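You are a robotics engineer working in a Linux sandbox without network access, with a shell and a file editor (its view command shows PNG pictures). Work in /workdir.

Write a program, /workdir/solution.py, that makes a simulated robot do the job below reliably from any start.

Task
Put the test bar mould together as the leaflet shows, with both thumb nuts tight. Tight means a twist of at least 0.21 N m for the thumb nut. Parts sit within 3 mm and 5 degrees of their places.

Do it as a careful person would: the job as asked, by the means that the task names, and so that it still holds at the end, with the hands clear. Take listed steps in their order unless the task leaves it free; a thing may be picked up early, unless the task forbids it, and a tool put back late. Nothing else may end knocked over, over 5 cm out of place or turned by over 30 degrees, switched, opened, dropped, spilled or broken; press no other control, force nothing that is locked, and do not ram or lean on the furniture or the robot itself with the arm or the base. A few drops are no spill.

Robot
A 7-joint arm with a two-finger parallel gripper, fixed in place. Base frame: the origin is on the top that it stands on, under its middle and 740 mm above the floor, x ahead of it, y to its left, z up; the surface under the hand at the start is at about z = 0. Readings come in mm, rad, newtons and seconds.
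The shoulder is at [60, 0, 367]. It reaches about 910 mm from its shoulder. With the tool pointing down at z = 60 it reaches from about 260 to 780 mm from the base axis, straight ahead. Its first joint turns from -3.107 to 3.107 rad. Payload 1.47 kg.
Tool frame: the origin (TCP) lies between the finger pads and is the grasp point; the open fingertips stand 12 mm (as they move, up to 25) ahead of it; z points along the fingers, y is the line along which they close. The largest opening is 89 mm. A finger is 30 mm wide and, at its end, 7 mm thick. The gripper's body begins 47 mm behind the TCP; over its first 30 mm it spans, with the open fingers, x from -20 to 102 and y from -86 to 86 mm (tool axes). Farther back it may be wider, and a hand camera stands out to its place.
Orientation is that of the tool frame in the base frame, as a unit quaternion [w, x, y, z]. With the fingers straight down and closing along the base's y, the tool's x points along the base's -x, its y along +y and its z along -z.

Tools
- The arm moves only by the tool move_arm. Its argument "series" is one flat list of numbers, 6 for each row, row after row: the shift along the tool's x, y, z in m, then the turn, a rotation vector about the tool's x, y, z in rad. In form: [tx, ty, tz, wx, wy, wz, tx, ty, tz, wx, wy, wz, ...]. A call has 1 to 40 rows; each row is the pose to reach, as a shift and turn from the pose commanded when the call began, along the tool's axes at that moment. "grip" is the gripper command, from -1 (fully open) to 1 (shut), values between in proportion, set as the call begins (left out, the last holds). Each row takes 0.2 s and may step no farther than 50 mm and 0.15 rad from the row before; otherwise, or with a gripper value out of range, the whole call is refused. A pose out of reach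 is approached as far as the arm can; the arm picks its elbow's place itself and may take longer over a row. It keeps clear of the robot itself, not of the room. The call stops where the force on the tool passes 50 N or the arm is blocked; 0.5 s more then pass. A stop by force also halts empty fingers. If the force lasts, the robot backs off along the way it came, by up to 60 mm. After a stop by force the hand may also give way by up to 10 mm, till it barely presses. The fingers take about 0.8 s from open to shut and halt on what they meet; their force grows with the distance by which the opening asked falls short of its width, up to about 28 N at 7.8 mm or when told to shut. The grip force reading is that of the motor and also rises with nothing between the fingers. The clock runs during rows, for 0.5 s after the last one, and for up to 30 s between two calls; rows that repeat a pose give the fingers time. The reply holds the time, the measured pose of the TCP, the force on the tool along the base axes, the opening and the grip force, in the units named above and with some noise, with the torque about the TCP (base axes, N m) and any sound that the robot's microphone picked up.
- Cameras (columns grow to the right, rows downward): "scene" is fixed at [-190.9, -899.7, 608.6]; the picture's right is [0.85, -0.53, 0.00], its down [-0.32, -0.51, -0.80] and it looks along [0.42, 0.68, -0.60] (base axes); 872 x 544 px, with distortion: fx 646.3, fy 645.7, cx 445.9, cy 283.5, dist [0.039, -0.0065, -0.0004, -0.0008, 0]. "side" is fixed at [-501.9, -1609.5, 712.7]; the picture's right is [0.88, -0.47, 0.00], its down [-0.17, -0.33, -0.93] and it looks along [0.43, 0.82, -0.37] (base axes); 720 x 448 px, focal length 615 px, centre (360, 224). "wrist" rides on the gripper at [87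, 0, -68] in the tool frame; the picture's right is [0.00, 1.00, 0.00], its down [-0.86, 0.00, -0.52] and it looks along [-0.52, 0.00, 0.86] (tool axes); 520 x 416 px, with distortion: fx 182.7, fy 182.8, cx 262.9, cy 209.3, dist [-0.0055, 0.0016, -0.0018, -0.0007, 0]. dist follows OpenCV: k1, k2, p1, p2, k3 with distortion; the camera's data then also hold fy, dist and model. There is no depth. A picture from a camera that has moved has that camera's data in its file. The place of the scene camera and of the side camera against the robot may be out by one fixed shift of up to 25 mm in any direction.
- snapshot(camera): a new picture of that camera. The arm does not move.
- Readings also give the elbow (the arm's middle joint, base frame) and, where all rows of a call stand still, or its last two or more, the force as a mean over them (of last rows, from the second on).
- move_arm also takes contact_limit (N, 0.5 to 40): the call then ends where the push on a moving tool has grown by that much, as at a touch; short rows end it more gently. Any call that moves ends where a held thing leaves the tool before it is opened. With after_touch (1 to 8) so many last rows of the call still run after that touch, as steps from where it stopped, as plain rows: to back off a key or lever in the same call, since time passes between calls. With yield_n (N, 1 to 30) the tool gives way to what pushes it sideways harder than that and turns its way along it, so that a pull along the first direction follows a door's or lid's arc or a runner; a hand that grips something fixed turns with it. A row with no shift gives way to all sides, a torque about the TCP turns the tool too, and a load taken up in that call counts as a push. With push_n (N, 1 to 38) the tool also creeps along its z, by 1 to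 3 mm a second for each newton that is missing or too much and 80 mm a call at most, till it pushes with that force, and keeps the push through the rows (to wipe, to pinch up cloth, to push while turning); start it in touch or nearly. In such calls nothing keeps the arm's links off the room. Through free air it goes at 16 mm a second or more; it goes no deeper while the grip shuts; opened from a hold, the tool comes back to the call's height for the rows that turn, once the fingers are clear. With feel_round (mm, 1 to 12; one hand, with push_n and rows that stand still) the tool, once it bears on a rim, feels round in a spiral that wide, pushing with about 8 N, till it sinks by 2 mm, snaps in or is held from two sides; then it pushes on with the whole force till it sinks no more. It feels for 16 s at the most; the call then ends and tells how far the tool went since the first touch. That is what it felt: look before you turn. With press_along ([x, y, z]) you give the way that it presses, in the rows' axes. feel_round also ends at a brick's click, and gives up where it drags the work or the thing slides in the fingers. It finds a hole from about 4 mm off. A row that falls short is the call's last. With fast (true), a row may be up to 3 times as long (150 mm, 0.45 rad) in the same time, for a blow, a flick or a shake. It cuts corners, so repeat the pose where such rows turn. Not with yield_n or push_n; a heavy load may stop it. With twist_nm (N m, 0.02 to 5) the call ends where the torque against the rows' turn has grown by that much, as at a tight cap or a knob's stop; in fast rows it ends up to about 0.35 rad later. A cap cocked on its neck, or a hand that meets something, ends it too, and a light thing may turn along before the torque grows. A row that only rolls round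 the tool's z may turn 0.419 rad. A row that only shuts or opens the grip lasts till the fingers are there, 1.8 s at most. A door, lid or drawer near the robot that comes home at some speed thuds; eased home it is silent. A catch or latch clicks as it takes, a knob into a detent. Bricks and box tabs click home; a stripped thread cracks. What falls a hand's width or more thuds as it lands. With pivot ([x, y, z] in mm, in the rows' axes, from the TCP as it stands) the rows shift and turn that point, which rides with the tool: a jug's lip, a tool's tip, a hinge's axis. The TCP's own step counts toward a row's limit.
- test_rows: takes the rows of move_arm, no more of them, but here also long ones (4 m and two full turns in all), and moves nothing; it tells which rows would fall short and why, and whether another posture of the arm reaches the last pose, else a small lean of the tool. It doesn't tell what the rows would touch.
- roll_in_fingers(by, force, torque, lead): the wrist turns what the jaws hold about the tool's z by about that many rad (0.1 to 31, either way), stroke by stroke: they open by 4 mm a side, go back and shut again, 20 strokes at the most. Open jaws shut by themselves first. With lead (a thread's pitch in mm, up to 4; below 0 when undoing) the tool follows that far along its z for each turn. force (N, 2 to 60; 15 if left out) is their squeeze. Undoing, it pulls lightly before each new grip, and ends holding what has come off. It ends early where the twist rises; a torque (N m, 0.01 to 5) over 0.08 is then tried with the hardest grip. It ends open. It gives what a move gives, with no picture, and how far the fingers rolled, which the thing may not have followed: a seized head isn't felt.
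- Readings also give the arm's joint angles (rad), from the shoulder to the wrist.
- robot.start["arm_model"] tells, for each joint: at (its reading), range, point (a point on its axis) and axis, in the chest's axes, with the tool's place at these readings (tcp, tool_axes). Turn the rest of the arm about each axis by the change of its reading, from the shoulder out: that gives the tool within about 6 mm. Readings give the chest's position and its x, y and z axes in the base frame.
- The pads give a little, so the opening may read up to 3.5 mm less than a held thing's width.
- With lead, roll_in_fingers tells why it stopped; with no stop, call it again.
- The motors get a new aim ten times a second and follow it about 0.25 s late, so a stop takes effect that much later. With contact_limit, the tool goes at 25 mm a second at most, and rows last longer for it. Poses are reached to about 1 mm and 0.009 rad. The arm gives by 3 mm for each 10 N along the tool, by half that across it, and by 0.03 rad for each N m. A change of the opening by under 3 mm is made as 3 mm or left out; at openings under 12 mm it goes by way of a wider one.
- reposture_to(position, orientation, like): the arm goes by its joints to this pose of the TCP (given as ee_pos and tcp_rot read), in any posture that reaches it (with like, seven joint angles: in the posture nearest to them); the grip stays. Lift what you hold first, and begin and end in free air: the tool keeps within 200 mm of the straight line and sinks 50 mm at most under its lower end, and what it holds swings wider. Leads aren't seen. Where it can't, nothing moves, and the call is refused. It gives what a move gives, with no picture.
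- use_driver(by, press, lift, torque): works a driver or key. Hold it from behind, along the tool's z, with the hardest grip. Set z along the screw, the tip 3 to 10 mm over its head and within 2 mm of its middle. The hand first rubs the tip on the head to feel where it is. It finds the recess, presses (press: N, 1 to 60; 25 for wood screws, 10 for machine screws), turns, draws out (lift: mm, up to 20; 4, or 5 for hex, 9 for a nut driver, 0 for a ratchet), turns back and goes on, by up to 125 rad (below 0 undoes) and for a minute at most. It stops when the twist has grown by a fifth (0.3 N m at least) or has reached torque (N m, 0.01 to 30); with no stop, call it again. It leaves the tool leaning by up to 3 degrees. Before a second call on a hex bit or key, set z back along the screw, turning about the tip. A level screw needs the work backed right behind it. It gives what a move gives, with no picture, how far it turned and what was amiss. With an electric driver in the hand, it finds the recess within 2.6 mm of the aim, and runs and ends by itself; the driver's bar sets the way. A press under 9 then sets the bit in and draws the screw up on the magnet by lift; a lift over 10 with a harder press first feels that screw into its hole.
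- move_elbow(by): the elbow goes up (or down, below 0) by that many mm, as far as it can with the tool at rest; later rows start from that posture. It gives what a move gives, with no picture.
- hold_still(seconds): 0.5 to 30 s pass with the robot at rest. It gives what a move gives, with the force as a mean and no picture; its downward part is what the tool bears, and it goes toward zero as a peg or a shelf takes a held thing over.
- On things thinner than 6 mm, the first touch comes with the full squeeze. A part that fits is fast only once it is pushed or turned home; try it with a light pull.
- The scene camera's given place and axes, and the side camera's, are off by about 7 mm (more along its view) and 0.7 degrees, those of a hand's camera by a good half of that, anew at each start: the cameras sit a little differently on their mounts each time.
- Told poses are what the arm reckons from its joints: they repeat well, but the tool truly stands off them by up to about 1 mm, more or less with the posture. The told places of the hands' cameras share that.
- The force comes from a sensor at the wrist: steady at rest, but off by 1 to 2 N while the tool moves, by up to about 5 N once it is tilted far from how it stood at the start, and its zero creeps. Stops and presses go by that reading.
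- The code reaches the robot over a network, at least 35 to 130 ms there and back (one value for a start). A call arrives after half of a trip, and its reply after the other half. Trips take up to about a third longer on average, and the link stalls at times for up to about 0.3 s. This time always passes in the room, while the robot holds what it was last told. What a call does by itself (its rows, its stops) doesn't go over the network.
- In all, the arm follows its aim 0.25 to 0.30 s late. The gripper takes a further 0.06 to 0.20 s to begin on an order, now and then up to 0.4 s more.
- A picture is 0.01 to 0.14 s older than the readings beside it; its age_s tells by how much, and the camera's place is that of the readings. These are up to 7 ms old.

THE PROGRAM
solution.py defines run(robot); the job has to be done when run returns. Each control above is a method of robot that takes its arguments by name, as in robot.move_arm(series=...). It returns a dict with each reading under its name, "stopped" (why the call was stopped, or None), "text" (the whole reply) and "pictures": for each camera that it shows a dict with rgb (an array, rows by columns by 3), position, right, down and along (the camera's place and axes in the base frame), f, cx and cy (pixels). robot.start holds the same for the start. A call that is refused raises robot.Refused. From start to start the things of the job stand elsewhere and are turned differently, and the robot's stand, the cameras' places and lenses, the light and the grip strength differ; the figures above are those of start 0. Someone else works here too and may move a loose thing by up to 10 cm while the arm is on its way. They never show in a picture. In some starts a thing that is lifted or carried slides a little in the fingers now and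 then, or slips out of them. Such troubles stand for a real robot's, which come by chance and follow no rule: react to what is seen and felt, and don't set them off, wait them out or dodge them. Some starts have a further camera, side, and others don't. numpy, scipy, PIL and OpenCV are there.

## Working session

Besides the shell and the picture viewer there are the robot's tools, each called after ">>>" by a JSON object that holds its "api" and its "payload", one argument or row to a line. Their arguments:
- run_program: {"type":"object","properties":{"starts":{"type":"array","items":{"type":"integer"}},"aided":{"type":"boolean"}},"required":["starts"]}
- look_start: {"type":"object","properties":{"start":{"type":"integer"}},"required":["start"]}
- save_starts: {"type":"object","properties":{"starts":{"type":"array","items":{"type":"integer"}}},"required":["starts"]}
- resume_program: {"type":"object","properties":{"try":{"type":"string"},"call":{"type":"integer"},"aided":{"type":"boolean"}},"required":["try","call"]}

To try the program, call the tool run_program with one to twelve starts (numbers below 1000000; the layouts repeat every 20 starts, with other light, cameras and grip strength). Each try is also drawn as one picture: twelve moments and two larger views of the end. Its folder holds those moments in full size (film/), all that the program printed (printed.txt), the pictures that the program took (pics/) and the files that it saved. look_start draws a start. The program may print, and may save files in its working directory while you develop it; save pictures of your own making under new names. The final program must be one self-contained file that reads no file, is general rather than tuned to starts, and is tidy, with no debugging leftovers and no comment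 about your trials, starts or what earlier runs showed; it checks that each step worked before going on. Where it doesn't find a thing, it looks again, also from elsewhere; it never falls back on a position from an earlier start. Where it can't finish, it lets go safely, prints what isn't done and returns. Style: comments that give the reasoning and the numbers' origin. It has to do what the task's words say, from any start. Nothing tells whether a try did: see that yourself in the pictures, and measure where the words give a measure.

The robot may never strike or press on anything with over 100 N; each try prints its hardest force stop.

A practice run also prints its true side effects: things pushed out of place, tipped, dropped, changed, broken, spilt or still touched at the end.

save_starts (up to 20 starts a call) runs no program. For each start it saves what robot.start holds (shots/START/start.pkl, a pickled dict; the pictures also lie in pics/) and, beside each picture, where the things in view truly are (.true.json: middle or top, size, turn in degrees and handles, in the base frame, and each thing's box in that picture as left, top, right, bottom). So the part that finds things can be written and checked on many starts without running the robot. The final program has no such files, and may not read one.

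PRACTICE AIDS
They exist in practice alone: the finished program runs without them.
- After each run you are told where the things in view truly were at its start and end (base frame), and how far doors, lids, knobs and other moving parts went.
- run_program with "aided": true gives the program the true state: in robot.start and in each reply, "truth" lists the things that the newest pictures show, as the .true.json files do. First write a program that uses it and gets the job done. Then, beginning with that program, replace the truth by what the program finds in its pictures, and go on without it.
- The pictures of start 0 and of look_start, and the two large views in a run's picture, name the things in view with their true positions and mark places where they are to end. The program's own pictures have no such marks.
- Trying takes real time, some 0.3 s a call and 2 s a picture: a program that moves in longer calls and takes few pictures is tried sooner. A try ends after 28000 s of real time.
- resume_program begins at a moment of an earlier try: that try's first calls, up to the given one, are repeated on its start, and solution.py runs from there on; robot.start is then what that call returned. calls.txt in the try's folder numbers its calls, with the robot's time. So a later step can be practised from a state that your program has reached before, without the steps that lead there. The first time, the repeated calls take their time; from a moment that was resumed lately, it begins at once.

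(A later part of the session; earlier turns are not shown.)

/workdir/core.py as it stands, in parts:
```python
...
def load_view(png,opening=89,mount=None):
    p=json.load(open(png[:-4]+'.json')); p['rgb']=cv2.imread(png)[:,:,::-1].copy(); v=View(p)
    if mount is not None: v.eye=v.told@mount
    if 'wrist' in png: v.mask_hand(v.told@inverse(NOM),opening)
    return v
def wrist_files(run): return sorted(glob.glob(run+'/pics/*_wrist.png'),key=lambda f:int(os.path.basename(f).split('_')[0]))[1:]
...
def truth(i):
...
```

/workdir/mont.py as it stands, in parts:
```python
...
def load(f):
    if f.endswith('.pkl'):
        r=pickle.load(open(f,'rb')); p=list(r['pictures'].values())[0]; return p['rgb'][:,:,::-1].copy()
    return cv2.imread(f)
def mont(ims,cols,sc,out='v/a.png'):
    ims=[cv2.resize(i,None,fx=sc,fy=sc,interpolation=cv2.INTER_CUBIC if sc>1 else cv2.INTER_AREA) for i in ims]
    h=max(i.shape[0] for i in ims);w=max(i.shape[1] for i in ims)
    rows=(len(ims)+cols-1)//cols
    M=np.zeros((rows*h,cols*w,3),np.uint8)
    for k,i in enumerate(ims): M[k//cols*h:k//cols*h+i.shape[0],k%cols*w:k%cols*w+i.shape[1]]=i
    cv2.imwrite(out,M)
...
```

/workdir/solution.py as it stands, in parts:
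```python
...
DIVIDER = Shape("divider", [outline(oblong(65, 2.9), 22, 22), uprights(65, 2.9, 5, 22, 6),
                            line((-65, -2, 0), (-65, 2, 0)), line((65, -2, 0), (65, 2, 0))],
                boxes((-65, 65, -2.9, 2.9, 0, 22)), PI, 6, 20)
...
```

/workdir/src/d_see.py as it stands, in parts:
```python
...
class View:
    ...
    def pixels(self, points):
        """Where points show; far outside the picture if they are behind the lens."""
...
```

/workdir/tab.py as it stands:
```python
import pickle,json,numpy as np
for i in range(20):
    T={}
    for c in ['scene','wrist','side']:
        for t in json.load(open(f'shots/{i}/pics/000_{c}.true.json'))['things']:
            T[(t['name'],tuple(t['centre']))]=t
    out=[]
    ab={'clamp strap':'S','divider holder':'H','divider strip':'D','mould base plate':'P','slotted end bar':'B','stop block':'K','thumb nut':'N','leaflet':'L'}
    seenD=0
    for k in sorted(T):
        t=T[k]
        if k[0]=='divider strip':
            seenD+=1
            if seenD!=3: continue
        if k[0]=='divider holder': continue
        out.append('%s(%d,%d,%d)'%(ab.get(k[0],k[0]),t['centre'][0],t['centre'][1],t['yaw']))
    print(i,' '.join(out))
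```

```bash
cd /workdir && cat src/c_parts.py src/d_see.py
```

```text
# ----------------------------------------------------------------- the parts
# Sizes were measured in the hand camera's pictures. A part's frame has its
# origin in the middle of its underside and x along its length.

PLATE_TOP = 16.5
BAR_HEIGHT = 22.0
STUD_X = 77.3
DOWEL_Y = 62.0
SLOT_PITCH = 26.0
SHORT_PINS = ((40.0, -39.0), (15.0, -13.0), (-10.0, 13.0))
STUD_TOP, DOWEL_TOP, SHORT_PIN_TOP = 65.0, 53.0, 30.5
HOLDER_FLOOR = 11.5


def line(start, end, depth=0.0, spacing=4.0):
    """Edge samples, as rows of place, direction and the depth of the side face below."""
    start, way = np.array(start, float), np.subtract(end, start, dtype=float)
    length = np.linalg.norm(way)
    count = max(2, round(length / spacing))
    margin = min(2.0, length * 0.36) / length
    shares = np.linspace(margin, 1 - margin, count)[:, None]
    return np.c_[start + shares * way, np.tile(way / length, (count, 1)), np.full(count, depth)]


def ring(x, y, z, radius, count=14, depth=0.0):
    a = np.arange(count) * 2 * PI / count
    return np.c_[x + radius * np.cos(a), y + radius * np.sin(a), np.full(count, z),
                 -np.sin(a), np.cos(a), np.zeros(count), np.full(count, depth)]


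def outline(corners, z, depth, spacing=4.0):
    """The edges of a top face, counter-clockwise, so that outside is to their right."""
    return np.vstack([line((*a, z), (*b, z), depth, spacing)
                      for a, b in zip(corners, corners[1:] + corners[:1])])


def oblong(x, y):
    return [(-x, -y), (x, -y), (x, y), (-x, y)]


def uprights(x, y, low, high, spacing=4.0):
    return np.vstack([line((*c, low), (*c, high), 0, spacing) for c in oblong(x, y)])


def three_holes(z, radius):
    return np.vstack([ring(x, 0, z, radius) for x in (-DOWEL_Y, 0, DOWEL_Y)])


class Shape:
    """A kind of thing. edges: what to see (the first group is searched for).
    solids: boxes to avoid. period: the turn after which it is the same again.
    colour: ranges for tint(). width, opening: the fingers on it and round it.
    depths, offsets: where they may take it, below its top and off its middle."""

    def __init__(self, name, edges, solids, period, colour=None, width=0.0, opening=0.0, depths=(), offsets=()):
        self.name, self.edges, self.solids, self.period = name, np.vstack(edges), solids, period
        self.sketch = edges[0][::1 + len(edges[0]) // 80]
        self.colour, self.width, self.opening, self.depths = colour, width, opening, depths
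        self.offsets = [0] + [sign * offset for offset in offsets for sign in (1, -1)]
        self.length, self.height = 2 * solids[0, 0, 0], solids[0, 2, 3] + solids[0, 2, 2]


def slotted_outline():
    corners = [(-74.8, -17), (74.8, -17), (74.8, 16.3)]
    for x in np.arange(2, -3, -1) * SLOT_PITCH:
        corners += [(x + 4.2, 16.3), (x + 4.2, 11), (x - 4.2, 11), (x - 4.2, 16.3)]
    return corners + [(-74.8, 16.3)]


def pin_boxes(places, top):
    return boxes(*[(x - 3, x + 3, y - 3, y + 3, PLATE_TOP, top) for x, y in places])


STUDS = [(x, 0) for x in (-STUD_X, STUD_X)]
DOWELS = list(itertools.product((-STUD_X, STUD_X), (-DOWEL_Y, DOWEL_Y)))
# Against the beige table, steel and the cream dividers are a little blue.
GREY, CREAM = ((-0.14, 0.03), (0.04, 0.25)), ((-0.14, 0.05), (0.0, 0.2))
BLUE, RED, BRASS = ((-2, -0.2), (0.3, 2)), ((0.45, 3), (-0.4, 0.3)), ((-0.08, 0.3), (-1.2, -0.2))
PLATE = Shape("base plate", [outline(oblong(105, 80), PLATE_TOP, PLATE_TOP)],
              joined(boxes((-105, 105, -80, 80, 0, PLATE_TOP)), pin_boxes(STUDS, STUD_TOP),
                     pin_boxes(DOWELS, DOWEL_TOP), pin_boxes(SHORT_PINS, SHORT_PIN_TOP)), PI, GREY)
BAR = Shape("end bar", [outline(slotted_outline(), BAR_HEIGHT, BAR_HEIGHT), three_holes(BAR_HEIGHT, 3.5)],
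            boxes((-74.8, 74.8, -17, 16.3, 0, BAR_HEIGHT)), 2 * PI, GREY, 34, 46, (18, 12), (8, 16, 26))
STRAP = Shape("clamp strap", [outline(oblong(74.8, 17), 10, 10), three_holes(10, 3.7)],
              boxes((-74.8, 74.8, -17, 17, 0, 10)), PI, BLUE, 34, 46, (8.3,), (8, 16, 26))
DIVIDER = Shape("divider", [outline(oblong(65, 2.9), 22, 22), uprights(65, 2.9, 5, 22, 6),
                            line((-65, -2, 0), (-65, 2, 0)), line((65, -2, 0), (65, 2, 0))],
                boxes((-65, 65, -2.9, 2.9, 0, 22)), PI, CREAM, 6, 15, (12, 7), (7, 21, 32, 45))
BLOCK = Shape("stop block", [outline(oblong(9, 9), 38, 38, 3), outline(oblong(9, 9), 0, 0, 3), uprights(9, 9, 0, 38)],
              boxes((-9, 9, -9, 9, 0, 38)), PI / 2, RED, 18, 30, (13.5, 9, 28), (4, 7))
NUT = Shape("thumb nut", [ring(0, 0, 18, 13.5, 28, 12), ring(0, 0, 18, 3.2)],
            boxes((-12, 12, -12, 12, 0, 18)), PI / 6, BRASS, 27, 40, (12, 16))
HOLDER = Shape("divider holder", [outline(oblong(50, 85), 19, 19)], boxes((-50, 50, -85, 85, 0, 19)), PI)
# The leaflet is a 420 x 306 mm card that leans back at 60 degrees on a 193 mm
# foot; its origin is in the middle of its lower edge, y away from the reader.
LEAFLET_FACE = twist([0, 0, 0, PI / 3, 0, 0])
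LEAFLET_CORNERS = carry(LEAFLET_FACE, [(-210, 0, 0), (210, 0, 0), (210, 306, 0), (-210, 306, 0)])
LEAFLET = Shape("leaflet", [np.vstack([line(a, b, 0, 20 if a[2] == b[2] else 35) for a, b in
                                       zip(LEAFLET_CORNERS, np.roll(LEAFLET_CORNERS, 1, 0))])],
                joined(LEAFLET_FACE @ boxes((-210, 210, 0, 306, -3, 0)), boxes((-180, 180, 95, 195, 0, 150))),
                2 * PI)


class Part:
    def __init__(self, shape, at):
        self.shape, self.at = shape, at

    @property
    def solids(self):
        return self.at @ self.shape.solids


def solids_of(parts):
    return joined(*[part.solids for part in parts])


def seats():
    """The leaflet's steps: each shape with its seats in the plate's frame. The
    bars' slots (their +y side) face the middle."""
    ends = [(STUD_X, PI / 2), (-STUD_X, -PI / 2)]
    on_bars = PLATE_TOP + BAR_HEIGHT
    return [(BAR, [pose(x, 0, PLATE_TOP, yaw) for x, yaw in ends]),
            (DIVIDER, [pose(0, k * SLOT_PITCH, PLATE_TOP) for k in range(-2, 3)]),
            (BLOCK, [pose(x, y, PLATE_TOP) for x, y in SHORT_PINS]),
            (STRAP, [pose(x, 0, on_bars, yaw) for x, yaw in ends]),
            (NUT, [pose(x, 0, STUD_TOP) for x, _ in ends])]


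# -------------------------------------------------------------------- seeing

# Contrast is taken relative to the lightness, so that an edge counts the same in
# light and shade; this offset keeps the grain of dark areas down.
DARK = 20.0


class View:
    """A picture with its camera. `solids` are the boxes that block its sight."""

    def __init__(self, picture):
        self.rgb = np.asarray(picture["rgb"])
        left, _, right = np.linalg.svd(np.array([picture[k] for k in ("right", "down", "along")], float).T)
        self.told = np.eye(4)
        self.told[:3, :3], self.told[:3, 3] = left @ right, picture["position"]
        self.eye, self.tool, self.to_arm = self.told, None, None
        self.focal = np.array([picture["f"], picture.get("fy", picture["f"])], float)
        self.centre = np.array([picture["cx"], picture["cy"]], float)
        self.lens = np.array(picture.get("dist", [0] * 5), float)
        # Channels: lightness, redness, blueness. Colour has half the grain of
        # lightness, and under glare it alone tells steel from the table.
        red, green, blue = cv2.split(cv2.GaussianBlur(self.rgb.astype(np.float32), (0, 0), 0.6))
        self.image = np.dstack([(red + green + blue) / 3, 2.2 * (red - green), 2.2 * (blue - green)])
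        dx, dy = (cv2.Sobel(self.image, -1, *order, scale=1 / 8) / (self.image[..., :1] + DARK)
                  for order in ((1, 0), (0, 1)))
        self.tensor = np.dstack([(dx * dx).sum(2), (dx * dy).sum(2), (dy * dy).sum(2)])
        self.clear = np.ones(self.rgb.shape[:2], np.uint8)

    def mask_hand(self, tool, opening):
        self.tool = tool
        height, width = self.clear.shape
        grid = np.stack(np.meshgrid(np.arange(1, width, 3), np.arange(1, height, 3)), -1)
        sights = np.c_[((grid - self.centre) / self.focal).reshape(-1, 2), np.ones(grid[..., 0].size)]
        hand = np.delete(hand_boxes(opening), [4, 5], 0)
        covered = hidden(self.eye[:3, 3], carry(self.eye, sights * 250), tool @ hand)
        clear = cv2.resize((~covered).reshape(grid.shape[:2]).astype(np.uint8), (width, height),
                           interpolation=cv2.INTER_NEAREST)
        self.clear = cv2.erode(clear, np.ones((3, 3), np.uint8))

    def pixels(self, points):
        """Where points show; far outside the picture if they are behind the lens."""
        local = carry(inverse(self.eye), points)
        flat = np.clip(local[..., :2] / np.maximum(local[..., 2:], 1e-3), -2.5, 2.5)
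        x, y = flat[..., 0], flat[..., 1]
        k1, k2, p1, p2, k3 = self.lens
        r = np.minimum(x * x + y * y, 4)
        gain = 1 + r * (k1 + r * (k2 + r * k3))
        bent = np.stack([x * gain + 2 * p1 * x * y + p2 * (r + 2 * x * x),
                         y * gain + 2 * p2 * x * y + p1 * (r + 2 * y * y)], -1)
        return np.where(local[..., 2:] > 5, bent * self.focal + self.centre, -1e4)

    def sample(self, image, pixels):
        pixels = pixels.astype(np.float32)
        return cv2.remap(image, pixels[..., 0], pixels[..., 1], cv2.INTER_LINEAR)

    def edge_maps(self, grid, others):
        """For a level grid of points: which of them the view sees, and how clearly
        (0 to 1) an edge runs through each in each of the 12 directions."""
        pixels = self.pixels(grid)
        seen = self.sample(self.clear, pixels) & ~hidden(self.eye[:3, 3], grid.reshape(-1, 3),
                                                         others).reshape(grid.shape[:2])
        xx, xy, yy = self.sample(self.tensor, pixels).transpose(2, 0, 1)
        per_y, per_x = np.gradient(pixels.astype(np.float32), axis=(0, 1))
        # Towards the horizon, many points crowd into one pixel and tell nothing.
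        seen &= np.abs(per_x[..., 0] * per_y[..., 1] - per_x[..., 1] * per_y[..., 0]) > 0.1
        maps = []
        for direction in np.arange(12) * PI / 12:
            u, v = (math.cos(direction) * per_x + math.sin(direction) * per_y).transpose(2, 0, 1)
            along = np.abs(u * u * xx + 2 * u * v * xy + v * v * yy) / (u * u + v * v + 1e-9)
            strength = np.maximum(0, np.sqrt(np.abs(xx + yy - along)) - 1.5 * np.sqrt(along) - 0.008)
            maps.append(cv2.dilate(strength / (strength + 0.03), np.ones((2, 2))))
        return seen, np.array(maps) * seen

    def edges(self, part, reach, others):
        """Look for the part's visible edges within `reach` pixels. Gives their
        places on the part, the pixels and normals found, and a weight for each
        (0 where no edge shows)."""
        rows = part.shape.edges
        points = carry(part.at, rows[:, :3])
        at = self.pixels(points)
        along = self.pixels(carry(part.at, rows[:, :3] + 0.5 * rows[:, 3:6])) - at
        size = np.linalg.norm(along, axis=1, keepdims=True) + 1e-9
        normal = np.c_[-along[:, 1], along[:, 0]] / size
        steps = np.arange(-reach - 0.75, reach + 0.8, 0.25)
        window = at[:, None] + normal[:, None] * steps[:, None]
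        # A side face seen as a sliver blurs its two edges into one: skip those.
        sliver = ((self.pixels(carry(part.at, rows[:, :3] - rows[:, 6:] * [0, 0, 1])) - at) * normal).sum(1)
        seen = (self.sample(self.clear, window).all(1) & (size[:, 0] > 0.05) & ~((sliver > 0.4) & (sliver < 2.5))
                & ~hidden(self.eye[:3, 3], points, joined(part.solids, others)))
        if not seen.any():
            return rows[:0, :3], at[:0], normal[:0], np.zeros(0)
        at, normal, window, sliver = at[seen], normal[seen], window[seen], sliver[seen]
        slope, contrast = self.slopes(window, (along / size)[seen])
        # Where a side face shows, its lower edge follows the upper one: the pair
        # tells the two apart.
        lower = self.slopes(window + (normal * sliver[:, None])[:, None], (along / size)[seen])[1]
        merit = contrast / (contrast + 0.06) + 0.7 * (sliver[:, None] > 0.4) * lower / (lower + 0.06)
        steps = steps[2:-2]
        peak = (slope[:, 1:-1] >= slope[:, :-2]) & (slope[:, 1:-1] > slope[:, 2:])
        merit = (merit * np.minimum(1, contrast / 0.05) * np.exp(-(steps / reach) ** 2 / 2))[:, 1:-1] * peak
        index, best = np.arange(len(at)), merit.argmax(1)
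        before, top, after = (slope[index, best + k] for k in range(3))
        offset = steps[best + 1] + 0.25 * np.clip((before - after) / (2 * (before - 2 * top + after) - 1e-9), -1, 1)
        # Grain gives contrasts up to about 0.03; real edges mostly exceed 0.08.
        weight = np.clip((contrast[index, best + 1] - 0.03) / 0.05, 0, 1) * peak[index, best]
        return rows[seen, :3], at + normal * offset[:, None], normal, weight

    def slopes(self, window, along):
        """The change of colour over one pixel along rows of quarter-pixel steps,
        plain and relative to the lightness."""
        profile = sum(self.sample(self.image, window + k * along[:, None]) for k in (-1, 0, 1)) / 3
        slope = np.linalg.norm(profile[:, 4:] - profile[:, :-4], axis=2)
        return slope, slope / (profile[:, 2:-2, 0] + DARK)


def match(part, views, others):
    """The share of the part's visible edge samples that show within a pixel of
    where they should, and how many are visible."""
    hits = count = 0
    for view in views:
        places, found, normal, weight = view.edges(part, 1.5, others)
        miss = np.abs(((view.pixels(carry(part.at, places)) - found) * normal).sum(1))
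        hits, count = hits + (weight * (miss < 1)).sum(), count + len(weight)
    return hits / max(count, 1), count


def tint(part, views, others):
    """How much redder and bluer than the table round it a part's top is."""
    top = ring(0, 0, 0, 0.6, 8)[:, :3] @ part.shape.solids[0, :3, :3] + [0, 0, part.shape.height]
    table = ring(*part.at[:2, 3], 0, part.shape.length / 2 + 45, 24)[:, :3]
    medians = []
    for points in (carry(part.at, top), table):
        colours = []
        for view in views:
            pixels = view.pixels(points)[None]
            seen = (view.sample(view.clear, pixels)[0] > 0) & ~hidden(view.eye[:3, 3], points, others)
            colours.append(view.sample(view.rgb, pixels)[0, seen])
        logs = np.log(np.vstack(colours) + 4.0)
        medians.append(np.median(logs[:, ::2] - logs[:, 1:2], 0) if len(logs) else np.full(2, np.nan))
    return medians[0] - medians[1]


def fit(parts, views, spread, others, reaches=(4, 2.5, 1.5, 1.5), mount=None):
    """Move the parts till their edges lie on those in the views (robust
    Gauss-Newton). `spread` is how far each may be off in its own six axes.
    With `mount`, the camera's seat on the hand is solved for as well and
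    returned, and each view may be off as much as the arm's readings are."""
    spreads = [spread] * len(parts)
    if mount is not None:
        spreads += [(0.8, 0.8, 0.8, 0.006, 0.006, 0.006)] + [(0.4, 0.4, 0.4, 0.001, 0.001, 0.001)] * len(views)
    stiffness = np.maximum(np.concatenate(spreads), 1e-5) ** -2.0
    state = np.zeros((len(spreads), 6))
    origins = [part.at for part in parts]

    def apply():
        for part, origin, six in zip(parts, origins, state):
            part.at = origin @ twist(six)
        for view, six in zip(views, state[len(parts) + 1:]):
            view.eye = view.told @ mount @ twist(state[len(parts)] + six)

    apply()
    for reach in reaches:
        found = [(i, j, view.edges(part, reach, joined(others, solids_of(p for p in parts if p is not part))))
                 for i, part in enumerate(parts) for j, view in enumerate(views)]
        for _ in range(3):
            normal_matrix, gradient = np.diag(stiffness), stiffness * state.ravel()
            for i, j, (places, pixels, normal, weight) in found:
                view, to_eye = views[j], inverse(views[j].eye) @ parts[i].at
                local = carry(to_eye, places)
                miss = ((view.pixels(carry(parts[i].at, places)) - pixels) * normal).sum(1)
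                pull = np.c_[normal, -(normal * local[:, :2]).sum(1) / local[:, 2]] * view.focal[0] / local[:, 2:]
                slopes = np.zeros((len(miss), len(state), 6))
                slopes[:, i] = np.c_[pull @ to_eye[:3, :3], np.cross(places, pull @ to_eye[:3, :3])]
                if mount is not None:
                    slopes[:, len(parts)] = slopes[:, len(parts) + 1 + j] = -np.c_[pull, np.cross(local, pull)]
                slopes = slopes.reshape(len(miss), state.size)
                # Samples on one edge err together, so each counts as good to 0.6 px only.
                weight = weight / (1 + (miss / (0.3 * reach)) ** 2) / 0.6 ** 2
                normal_matrix = normal_matrix + slopes.T @ (slopes * weight[:, None])
                gradient = gradient + slopes.T @ (weight * miss)
            state -= np.linalg.solve(normal_matrix, gradient).reshape(-1, 6)
            apply()
    return None if mount is None else mount @ twist(state[len(parts)])



def seek(shape, views, centre, radius, others, cell=2.0, rest=0.0, most=8):
    """The likeliest poses of a shape that rests at a given height, within a
    square round `centre`: its sketch is slid and turned over the edge maps."""
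    sketch = shape.sketch
    margin = math.ceil(np.hypot(*sketch[:, :2].T).max() / cell) + 1
    size = 2 * round(radius / cell) + 1
    ticks = (np.arange(size + 2 * margin) - size // 2 - margin) * cell
    heights, level = np.unique(sketch[:, 2].round(1), return_inverse=True)
    maps = []
    for z in heights:
        grid = np.stack(np.meshgrid(centre[0] + ticks, centre[1] + ticks, z + rest), -1)[:, :, 0]
        seen, strength = (sum(group) for group in zip(*[view.edge_maps(grid, others) for view in views]))
        # What no view sees counts as a faint edge. The 13th map is for sloping edges.
        merged = ((strength + 0.05) / (seen + 0.2)).astype(np.float32)
        maps.append([*merged, merged.max(0)])
    best, best_yaw = np.zeros((2, size, size), np.float32)
    for yaw in np.linspace(0, shape.period, math.ceil(shape.period * margin / 1.6), endpoint=False):
        corners = np.round(carry(pose(yaw=yaw), sketch[:, :3])[:, :2] / cell).astype(int) + margin
        turns = np.round((np.arctan2(sketch[:, 4], sketch[:, 3]) + yaw) * 12 / PI).astype(int) % 12
        score = np.zeros_like(best)
        for (x, y), k, turn in zip(corners, level, np.where(sketch[:, 5], 12, turns)):
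            score += maps[k][turn][y:y + size, x:x + size]
        best_yaw[score > best] = yaw
        best = np.maximum(best, score)
    rows, columns = np.nonzero(best == cv2.dilate(best, np.ones((7, 7))))
    order = np.argsort(-best[rows, columns])[:most]
    return [pose(centre[0] + ticks[x + margin], centre[1] + ticks[y + margin], rest, best_yaw[y, x])
            for y, x in zip(rows[order], columns[order])]


def mount_by_fingers(views):
    """A first guess at how far the camera sits off its told place: the shift
    that lays the outline of the open, black fingers on that in the pictures."""
    half = FULL_OPENING / 2
    rims = [((-12, half, 11), (12, half, 11), (0, 0, 1)), ((-14, half, 8), (-14, half, -20), (-1, 0, 0)),
            ((15, half + 3, 11.5), (15, half + 7, 11.5), (0, 0, 1)), ((15, half + 8, 9), (15, half + 8, -4), (0, 1, 0))]
    rim = np.vstack([np.c_[np.linspace(a, b, 6), np.tile(out, (6, 1))] for a, b, out in rims])
    rim = np.vstack([rim, rim * [1, -1, 1, 1, -1, 1]])
    view = views[0]
    # The fingers are the only thing that is dark in every picture.
    lightness = np.log(np.max([v.image[..., 0] for v in views], 0) + DARK)
    shift = np.zeros(3)
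    for step in (2.2, 0.3):
        shifts = shift + step * np.array(list(itertools.product(range(-9, 10), repeat=3)))
        outside, inside = (view.sample(lightness, view.pixels(
            carry(view.tool, rim[:, :3] + side * (0.6 + step / 2) * rim[:, 3:])
            - (shifts @ view.told[:3, :3].T)[:, None])) for side in (1, -1))
        shift = shifts[(outside - inside).sum(1).argmax()]
    return pose(*shift)
```

```bash
cd /workdir && cat src/e_scene.py core.py t9.py dev_survey.py mont.py
```

```text
# ----------------------------------------------------------------- the scene

TABLE = boxes((-1500, 1500, -1500, 1500, -50, 0))
# The stand's foot under the slab.
FOOT = boxes((-110, 80, -80, 160, 0, 68))
# Well over the leaflet, which at 265 mm is the tallest thing on the table.
SURVEY_HEIGHT = 350.0
COUNTS = {shape: len(places) for shape, places in seats()}
# How far a part's pose may be off in its own axes before a fit, for fit().
ON_TABLE = (3, 3, 0, 0, 0, 0.03)


class Scene:
    """What is known to be where, and the looking that tells it."""

    def __init__(self, robot, arm):
        self.robot, self.arm = robot, arm
        self.told_mount, self.mount = None, np.eye(4)
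        self.plate = self.leaflet = self.holder = None
        self.loose, self.placed = [], []

    def solids(self, *without):
        parts = [self.plate, self.leaflet, self.holder, *self.loose, *self.placed]
        return solids_of(part for part in parts if part and part not in without)

    def obstacles(self, *without):
        # Until the leaflet is found, it may stand anywhere.
        return joined(TABLE if self.leaflet else shifted(TABLE, z=275), self.solids(*without))

    def snapshot(self):
        return View(self.robot.snapshot(camera="wrist")["pictures"]["wrist"])

    def mounted(self, view):
        view.eye = view.told @ self.mount
        view.mask_hand(view.told @ inverse(self.told_mount), self.arm.opening)
        return view

    def look(self):
        view = self.mounted(self.snapshot())
        # Pictures and readings place the tool up to 1 mm apart.
        view.to_arm = self.arm.tool @ inverse(view.tool)
        print('LOOK %.1f' % self.arm.opening)  #dev
        return view

    def look_at(self, target, away, earlier=()):
        """A picture of a point from about `away` mm, if possible with the camera
        on another side than in the earlier views."""
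        options = []
        for yaw, pitch, far in itertools.product(np.arange(12) * PI / 6, (0.3, 0, -0.3, -0.6), (1, 1.4)):
            tool = pointing_down(0, 0, 0, yaw, pitch)
            # The fingers hide the picture's lower part, so aim above its middle.
            tool[:3, 3] = target - carry(tool @ self.told_mount, [0, -0.3 * far * away, far * away])
            if clearance(tool @ hand_boxes(self.arm.opening), joined(self.obstacles(), stand_boxes(tool))) < 25:
                continue
            blind = hidden(carry(tool, self.told_mount[:3, 3]), target + ring(0, 0, 0, 0.3 * away)[:, :3],
                           joined(stand_boxes(tool), self.solids()), 70).mean()
            alike = sum(math.cos(yaw - heading(view.tool)) for view in earlier)
            options.append((self.arm.strain(tool) + 6 * blind + 0.7 * alike + 2 * pitch ** 2 + 5 * far, tool))
        for _, tool in sorted(options, key=lambda option: option[0])[:6]:
            try:
                self.arm.travel(tool, boxes(), self.obstacles())
                return self.look()
            except Setback:
                continue
        raise Setback("no place to look at %s from" % np.round(target))

    def look_round(self, x, y):
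        """Three pictures from high above a place, a third of a turn apart. They
        also give a first calibration of the camera."""
        views, mounts, yaw = [], [], heading(self.arm.aim)
        for turn in (0, 2 * PI / 3, -2 * PI / 3):
            self.arm.travel(pointing_down(x, y, SURVEY_HEIGHT, yaw + turn), boxes(), self.obstacles())
            views.append(self.snapshot())
            mounts.append(untwist(inverse(self.arm.tool) @ views[-1].told))
        self.told_mount = twist(np.mean(mounts, 0))
        self.mount = mount_by_fingers([self.mounted(view) for view in views])
        return [self.mounted(view) for view in views]

    def spot(self, shape, views, centre, radius, wanted=1, cell=2.0, rest=0.0):
        """Up to `wanted` new parts of a shape that the views show, best first."""
        others, found = joined(SLAB, self.solids(self.holder)), []
        for at in seek(shape, views, centre, radius, others, cell, rest, 12 + 4 * wanted):
            for turn in (0, PI) if shape is BAR else (0,):
                part = Part(shape, at @ pose(yaw=turn))
                if not self.plausible(part, views, others):
                    continue
                # The plate comes first, when the camera's tilt is not yet known.
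                fit([part], views, (2 * cell, 2 * cell, 0, 0, 0, 0.1), others, mount=None if self.plate else self.mount)
                share, count = match(part, views, others)
                # Few visible samples can match by chance.
                found.append((share * count / (count + len(shape.sketch) / 2), part))
        chosen = []
        for merit, part in sorted(found, key=lambda pair: -pair[0]):
            if len(chosen) < wanted and merit > 0.5 and clearance(part.solids, solids_of(chosen)) > 0:
                chosen.append(part)
        return chosen

    def plausible(self, part, views, others):
        """Not inside something else, and right in colour; a leaflet faces the plate."""
        if clearance(part.solids, joined(FOOT, others)) < -3:
            return False
        if part.shape is LEAFLET:
            return carry(inverse(part.at), self.plate.at[:3, 3])[1] < 0
        return all(low < value < high for value, (low, high) in zip(tint(part, views, others), part.shape.colour))

    def find_plate(self):
        """Look round from above the hand's start, then from in front of the arm."""
        start = self.arm.aim[:2, 3]
        self.arm.move(pointing_down(*start, SURVEY_HEIGHT, heading(self.arm.aim)), opening=FULL_OPENING)
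        for place in (start, (380, 0), (300, -250), (300, 250)):
            views = self.look_round(*place)
            for self.plate in self.spot(PLATE, views, place, 520, cell=3):
                self.mount = fit([self.plate], views, ON_TABLE, SLAB, mount=self.mount)
                return views
        raise Setback("the base plate was not found")

    def find_leaflet(self, views):
        for target in ([0, 0, 0], [0, 200, 0], [0, -200, 0]):
            views += self.look_twice(target, 400)
            for self.leaflet in self.spot(LEAFLET, views, self.plate.at[:2, 3], 360, cell=4):
                return
        raise Setback("the leaflet, which the hand has to keep clear of, was not found")

    def look_twice(self, target, away):
        """Two pictures of a point in the plate's frame, as far as they can be had."""
        pair = []
        for _ in range(2):
            with contextlib.suppress(Setback):
                pair.append(self.look_at(carry(self.plate.at, target), away, pair))
        return pair

    def orient_plate(self, views):
        """The outline leaves a half turn open; the short pins, which stand out
        from the smooth top, settle it."""
        pins = np.array([[(x, y, PLATE_TOP + z) for z in (3, 8, 13)] for x, y in SHORT_PINS])
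        turns = [self.plate.at, self.plate.at @ pose(yaw=PI)]
        contrasts = [cv2.GaussianBlur(view.tensor[..., ::2].sum(2), (0, 0), 1) for view in views]
        evidence = [sum(np.log(0.01 + np.sqrt(view.sample(busy, view.pixels(carry(at, pins)))).mean(1)).sum()
                        for view, busy in zip(views, contrasts)) for at in turns]
        print('pins', np.round(evidence, 1))  #dev
        self.plate.at = turns[int(np.argmax(evidence))]

    def missing(self, shape):
        return COUNTS[shape] - sum(part.shape is shape for part in self.loose + self.placed)

    def collect(self, views, centre, radius):
        """Add the missing parts that the views show."""
        for shape in COUNTS:
            if views and self.missing(shape):
                self.loose += self.spot(shape, views, centre, radius, self.missing(shape),
                                        rest=HOLDER_FLOOR if shape is DIVIDER else 0)
        dividers = [part.at for part in self.loose if part.shape is DIVIDER]
        if len(dividers) == COUNTS[DIVIDER]:
            self.holder = Part(HOLDER, pose(*np.mean(dividers, 0)[:2, 3], 0, heading(dividers[0])))

    def survey(self):
        """Find the plate and the leaflet from high up, then the parts from lower
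        down, and calibrate the camera on all of them."""
        views = self.find_plate()
        self.find_leaflet(views)
        left, middle, right = (self.look_twice([x, 0, 0], away) for x, away in ((-320, 280), (0, 210), (320, 280)))
        near = left + middle + right
        self.mount = fit([self.plate], views + near, ON_TABLE, SLAB, mount=self.mount)
        self.orient_plate(middle + views[-2:])
        self.collect(near, self.plate.at[:2, 3], 620)
        self.mount = fit([self.plate] + self.loose, views + near, ON_TABLE, joined(SLAB, self.leaflet.solids),
                         (2.5, 1.5, 1.5), self.mount)
        print('mount', untwist(self.mount).round(4).tolist(), 'plate', show(self.plate.at))  #dev
        print('missing', [self.missing(shape) for shape in COUNTS])  #dev
import glob,pickle
for _f in sorted(glob.glob('/workdir/src/[a-y]_*.py')): exec(compile(open(_f).read(),_f,'exec'))
np.set_printoptions(precision=3,suppress=True,linewidth=170)
def overlay(view,parts,others=None,sc=2,crop=None):
    im=cv2.resize(view.rgb[:,:,::-1],None,fx=sc,fy=sc,interpolation=cv2.INTER_CUBIC)
    m=cv2.resize(view.clear,None,fx=sc,fy=sc,interpolation=cv2.INTER_NEAREST)
    cs,_=cv2.findContours(m,cv2.RETR_LIST,cv2.CHAIN_APPROX_NONE); cv2.drawContours(im,cs,-1,(255,0,255),1)
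    for p in parts:
        o=joined(solids_of(q for q in parts if q is not p),boxes() if others is None else others)
        pl,f,n,w=view.edges(p,1.5,o); at=view.pixels(carry(p.at,pl)); ok=(np.abs(((at-f)*n).sum(1))<1)&(w>.3)
        for u,k in zip(at,ok): cv2.circle(im,tuple(int(round(x*16)) for x in (u+.5)*sc-.5),16,(0,255,0) if k else (0,0,255),-1,cv2.LINE_AA,4)
    if crop: im=im[crop[1]*sc:crop[3]*sc,crop[0]*sc:crop[2]*sc]
    return im
import json,os
NOM=np.eye(4); NOM[:3,:3]=np.array([[0,1,0],[-0.8563,0,-0.5165],[-0.5165,0,0.8563]]).T; NOM[:3,3]=[86.6,0,-68]
def load_view(png,opening=89,mount=None):
    p=json.load(open(png[:-4]+'.json')); p['rgb']=cv2.imread(png)[:,:,::-1].copy(); v=View(p)
    if mount is not None: v.eye=v.told@mount
    if 'wrist' in png: v.mask_hand(v.told@inverse(NOM),opening)
    return v
def wrist_files(run): return sorted(glob.glob(run+'/pics/*_wrist.png'),key=lambda f:int(os.path.basename(f).split('_')[0]))[1:]
def show(a): return '(%.1f,%.1f,%.1f|%.1f)'%(*a[:3,3],math.degrees(heading(a)))
NAMES={'slotted end bar':BAR,'clamp strap':STRAP,'divider strip':DIVIDER,'stop block':BLOCK,'thumb nut':NUT}
PLATES={1:(240,150,-90),5:(550,-240,180),7:(240,50,-90),9:(240,-150,-90),10:(240,-200,-90),15:(240,-150,-90)}
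def truth(i):
    T={}
    for c in ['scene','wrist','side']:
        for t in json.load(open(f'/workdir/shots/{i%20}/pics/000_{c}.true.json'))['things']: T[(t['name'],tuple(t['centre']))]=t
    P=[];plate=leaf=None
    for t in T.values():
        x,y=t['centre'][:2]; a=math.radians(t['yaw'])
        if t['name'] in NAMES:
            sh=NAMES[t['name']]; P.append(Part(sh,pose(x,y,HOLDER_FLOOR if sh is DIVIDER else 0,a+(PI/2 if sh in (BAR,STRAP) else 0))))
        if t['name']=='mould base plate': plate=Part(PLATE,pose(x,y,0,a))
        if t['name']=='leaflet': leaf=Part(LEAFLET,pose(x,y,0,a)@pose(0,-96.5))
    if plate is None: x,y,a=PLATES[i%20]; plate=Part(PLATE,pose(x,y,0,math.radians(a)))
    return plate,leaf,P
def start_of(run): return int(run.rstrip('/').split('start')[-1])
from core import *
import sys,time,collections
for run in sys.argv[1:]:
    sc=Scene(None,None); F=wrist_files(run); t=time.time()
    m0=mount_by_fingers([load_view(f) for f in F[:3]]); V=[load_view(f,89,m0) for f in F[:11]]
    sc.mount=m0; sc.plate=sc.spot(PLATE,V[:3],V[0].tool[:2,3],520,1,3)[0]; sc.mount=fit([sc.plate],V[:3],ON_TABLE,SLAB,mount=m0)
    for v in V[3:]: v.eye=v.told@sc.mount
    sc.leaflet=sc.spot(LEAFLET,V[:5],sc.plate.at[:2,3],360,1,4)[0]
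    sc.mount=fit([sc.plate],V,ON_TABLE,SLAB,mount=sc.mount); sc.orient_plate(V[3:5]+V[7:9])
    sc.collect(V[5:],sc.plate.at[:2,3],620)
    tp,tl,P=truth(start_of(run)); bad=[]
    for p in sc.loose:
        q=min((q for q in P if q.shape is p.shape),key=lambda q:distance(p.at,q.at)); da=(heading(p.at)-heading(q.at)+p.shape.period/2)%p.shape.period-p.shape.period/2
        if distance(p.at,q.at)>4 or (abs(da)>.1 and p.shape is not NUT): bad.append((p.shape.name,show(p.at),show(q.at)))
    print(run[-7:],round(time.time()-t),show(inverse(tp.at)@sc.plate.at),[sc.missing(s) for s in COUNTS],bad)

def run(robot):
    arm=Arm(robot); sc=Scene(robot,arm); sc.survey(); print(untwist(sc.told_mount).round(3))
import sys,pickle,cv2,numpy as np
def load(f):
    if f.endswith('.pkl'):
        r=pickle.load(open(f,'rb')); p=list(r['pictures'].values())[0]; return p['rgb'][:,:,::-1].copy()
    return cv2.imread(f)
def mont(ims,cols,sc,out='v/a.png'):
    ims=[cv2.resize(i,None,fx=sc,fy=sc,interpolation=cv2.INTER_CUBIC if sc>1 else cv2.INTER_AREA) for i in ims]
    h=max(i.shape[0] for i in ims);w=max(i.shape[1] for i in ims)
    rows=(len(ims)+cols-1)//cols
    M=np.zeros((rows*h,cols*w,3),np.uint8)
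    for k,i in enumerate(ims): M[k//cols*h:k//cols*h+i.shape[0],k%cols*w:k%cols*w+i.shape[1]]=i
    cv2.imwrite(out,M)
if __name__=='__main__':
    mont([load(f) for f in sys.argv[3:]],int(sys.argv[1]),float(sys.argv[2]))
```

View /workdir/start0/pics/000_scene.png

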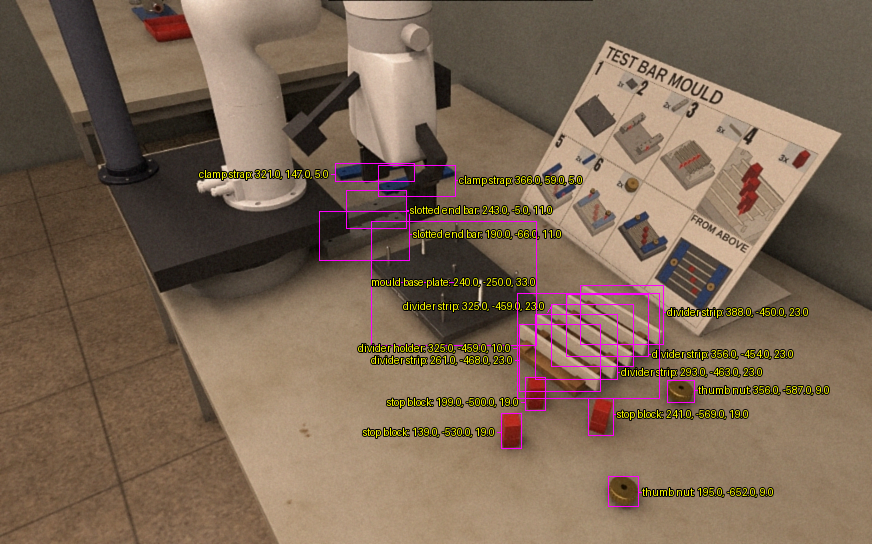

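```bash
cd /workdir && python3 tab.py | cut -c1-420; ls runs; cat shots/0/pics/000_scene.true.json | head -c 1500
```

```text
0 S(321,147,-98) S(366,59,-90) D(325,-459,-82) P(240,-250,-90) B(190,-66,-88) B(243,-5,-89) K(139,-530,-117) K(199,-500,-119) K(241,-569,-57) N(195,-652,-110) N(356,-587,-82)
1 S(159,467,-90) S(172,535,-101) D(296,-97,-101) L(493,218,-99) B(186,310,-85) B(251,387,-96) K(139,-153,-91) K(163,-212,-99) K(267,-203,-54) N(84,-198,-54) N(332,-281,-67)
2 S(141,416,-82) S(352,356,-79) D(148,-191,-68) L(587,104,-85) P(240,50,-90) B(171,287,-71) B(344,231,-87) K(134,-332,-118) K(181,-322,-92) K(356,-236,-66) N(84,-352,-97) N(369,-337,-90)
3 S(200,140,-59) S(249,45,-97) D(292,-494,-92) P(240,-250,-90) B(205,-96,-96) B(262,-30,-86) K(104,-627,-83) K(184,-642,-68) K(407,-574,-53) N(159,-550,-100) N(317,-651,-66)
4 S(124,260,-104) S(214,175,-89) D(337,-376,-85) L(561,-135,-90) P(240,-150,-90) B(241,94,-75) B(312,6,-101) K(153,-511,-63) K(203,-447,-104) K(222,-522,-99) N(44,-527,-123) N(331,-560,-93)
5 S(758,-130,150) S(870,-105,162) D(340,-325,-164) B(692,-320,-180) B(775,-309,-173) K(185,-157,-176) K(192,-231,173) K(281,-157,-169) N(93,-315,-156) N(118,-237,158)
6 S(239,72,-95) S(271,178,-67) D(137,-469,-125) P(240,-250,-90) B(202,-77,-100) B(264,11,-89) K(171,-601,-67) K(265,-477,-102) K(354,-544,-87) N(192,-711,-106) N(300,-550,-108)
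7 S(165,439,-96) S(236,371,-82) D(296,-178,-130) L(514,-75,-91) B(201,229,-85) B(204,306,-86) K(121,-318,-93) K(134,-262,-124) K(187,-319,-94) N(107,-372,-114) N(224,-405,-64)
8 S(173,331,-17) S(221,173,-32) D(575,-156,-65) P(382,-42,-45) B(196,0,-48) B(334,126,-36) K(422,-300,-30) K(619,-352,-17) K(681,-85,-41) N(526,-348,-67) N(733,-307,-81)
9 S(195,273,-72) S(201,165,-92) D(168,-359,-101) B(225,16,-78) B(267,99,-95) K(181,-476,-77) K(238,-547,-109) K(352,-477,-70) N(167,-603,-61) N(298,-608,-89)
10 S(272,123,-88) S(323,222,-107) D(212,-418,-95) L(475,-280,-84) B(193,55,-85) B(236,-39,-89) K(179,-534,-132) K(203,-579,-92) K(355,-533,-47) N(54,-580,-117) N(157,-626,-59)
11 S(704,-504,108) S(804,-366,129) D(356,-19,120) L(313,-508,140) P(502,-205,135) B(612,-341,135) B(757,-298,121) K(207,-25,-174) K(243,81,99) K(379,149,107) N(164,52,140) N(291,204,152)
12 S(228,64,-91) S(228,156,-113) D(345,-463,-89) P(240,-250,-90) B(267,12,-89) B(307,-80,-80) K(74,-561,-87) K(206,-620,-107) K(219,-478,-116) N(91,-696,-118) N(334,-681,-104)
13 S(197,-16,-90) S(307,50,-82) D(233,-558,-88) P(240,-350,-90) B(193,-182,-100) B(197,-93,-87) K(66,-715,-88) K(247,-696,-87) K(405,-709,-61) N(124,-712,-86) N(166,-772,-103)
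14 S(107,272,-91) S(279,382,-71) D(158,-289,-107) L(471,-172,-94) P(240,-50,-90) B(212,110,-85) B(334,211,-87) K(258,-451,-131) K(286,-330,-93) K(301,-440,-67) N(173,-459,-99) N(348,-448,-67)
15 S(177,266,-105) S(211,178,-94) D(355,-370,-58) B(263,99,-78) B(289,28,-86) K(158,-504,-115) K(202,-470,-110) K(231,-529,-95) N(189,-566,-103) N(297,-606,-53)
16 S(125,461,-80) S(244,368,-84) D(271,-163,-80) L(571,-70,-98) P(240,50,-90) B(173,302,-87) B(186,210,-100) K(75,-310,-69) K(196,-326,-114) K(302,-260,-110) N(139,-250,-84) N(143,-376,-71)
17 S(110,551,-80) S(239,465,-97) D(236,-58,-72) L(495,130,-81) P(240,150,-90) B(235,386,-101) B(241,296,-97) K(83,-157,-128) K(241,-202,-91) K(287,-175,-93) N(74,-269,-125) N(259,-248,-91)
18 S(234,144,-86) S(264,77,-95) D(199,-486,-79) P(240,-250,-90) B(235,-92,-96) B(285,9,-94) K(153,-601,-89) K(193,-630,-112) K(236,-637,-117) N(179,-687,-80) N(377,-561,-86)
19 S(654,-540,104) S(785,-387,134) D(369,-1,155) L(329,-379,131) P(502,-205,135) B(636,-307,147) B(777,-284,120) K(205,46,147) K(288,-107,117) K(429,129,160) N(229,163,136) N(293,174,108)
002_start7
003_start7
004_start7
005_start7
006_start7
007_start0
007_start19
007_start5
008_start0
008_start1
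008_start10
008_start11
008_start2
008_start3
008_start4
008_start5
008_start6
008_start7
008_start8
008_start9
{"time_s": 0.0, "things": [{"name": "slotted end bar", "centre": [190.0, -66.0, 11.0], "size": [34.0, 150.0, 22.0], "yaw": -88.0, "tilt": 0, "foot_top_z": [0.0, 22.0], "box": [319, 211, 409, 260]}, {"name": "clamp strap", "centre": [366.0, 59.0, 5.0], "size": [34.0, 150.0, 10.0], "yaw": -90.0, "tilt": 0, "foot_top_z": [0.0, 10.0], "box": [378, 165, 455, 196]}, {"name": "slotted end bar", "centre": [243.0, -5.0, 11.0], "size": [34.0, 150.0, 22.0], "yaw": -89.0, "tilt": 0, "foot_top_z": [0.0, 22.0], "box": [346, 190, 406, 228]}, {"name": "clamp strap", "centre": [321.0, 147.0, 5.0], "size": [34.0, 150.0, 10.0], "yaw": -98.0, "tilt": 0, "foot_top_z": [0.0, 10.0], "box": [335, 163, 414, 181]}, {"name": "divider strip", "centre": [261.0, -468.0, 23.0], "size": [130.0, 6.0, 22.0], "yaw": -82.0, "tilt": 0, "foot_top_z": [12.0, 34.0], "box": [519, 324, 600, 391]}, {"name": "divider strip", "centre": [293.0, -463.0, 23.0], "size": [130.0, 6.0, 22.0], "yaw": -82.0, "tilt": 0, "foot_top_z": [12.0, 34.0], "box": [535, 314, 617, 379]}, {"name": "divider strip", "centre": [325.0, -459.0, 23.0], "size": [130.0, 6.0, 22.0], "yaw": -82.0, "tilt": 0, "foot_top_z": [12.0, 34.0], "box": [551, 304, 633, 366]}, {"name": "divider strip", "centre": [356.0, -454.0, 23.0], "size": [130.0, 6.0, 22.0], "yaw": -82.0, "tilt": 0, "foot_top_z": [12.0, 34.0], "box": [566, 294, 648, 356]}, {"name": "divider strip", "centre": [388.0, -450.0, 23.0], "size": [130.0, 6.0, 22.0], "yaw": -82.0, "tilt": 0, "foot_top
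```

```bash
cd /workdir && cat > t10.py <<'E'
from core import *
import mont
ims=[]
for s in (0,1,5,9):
    F=wrist_files(f'runs/008_start{s}'); tp,tl,P=truth(s); D=[p for p in P if p.shape is DIVIDER]; c=np.mean([p.at[:3,3] for p in D],0)
    best=sorted(F,key=lambda f:np.linalg.norm(np.array(json.load(open(f[:-4]+'.json'))['position'])-c))[:2]
    for f in best:
        v=load_view(f); u=v.pixels(c[None])[0].astype(int); im=cv2.copyMakeBorder(v.rgb[:,:,::-1],200,200,200,200,0)
        ims.append(im[u[1]+120:u[1]+280,u[0]+110:u[0]+290])
mont.mont(ims,4,2.2)
E
python3 t10.py
```

```text
(no output)
```

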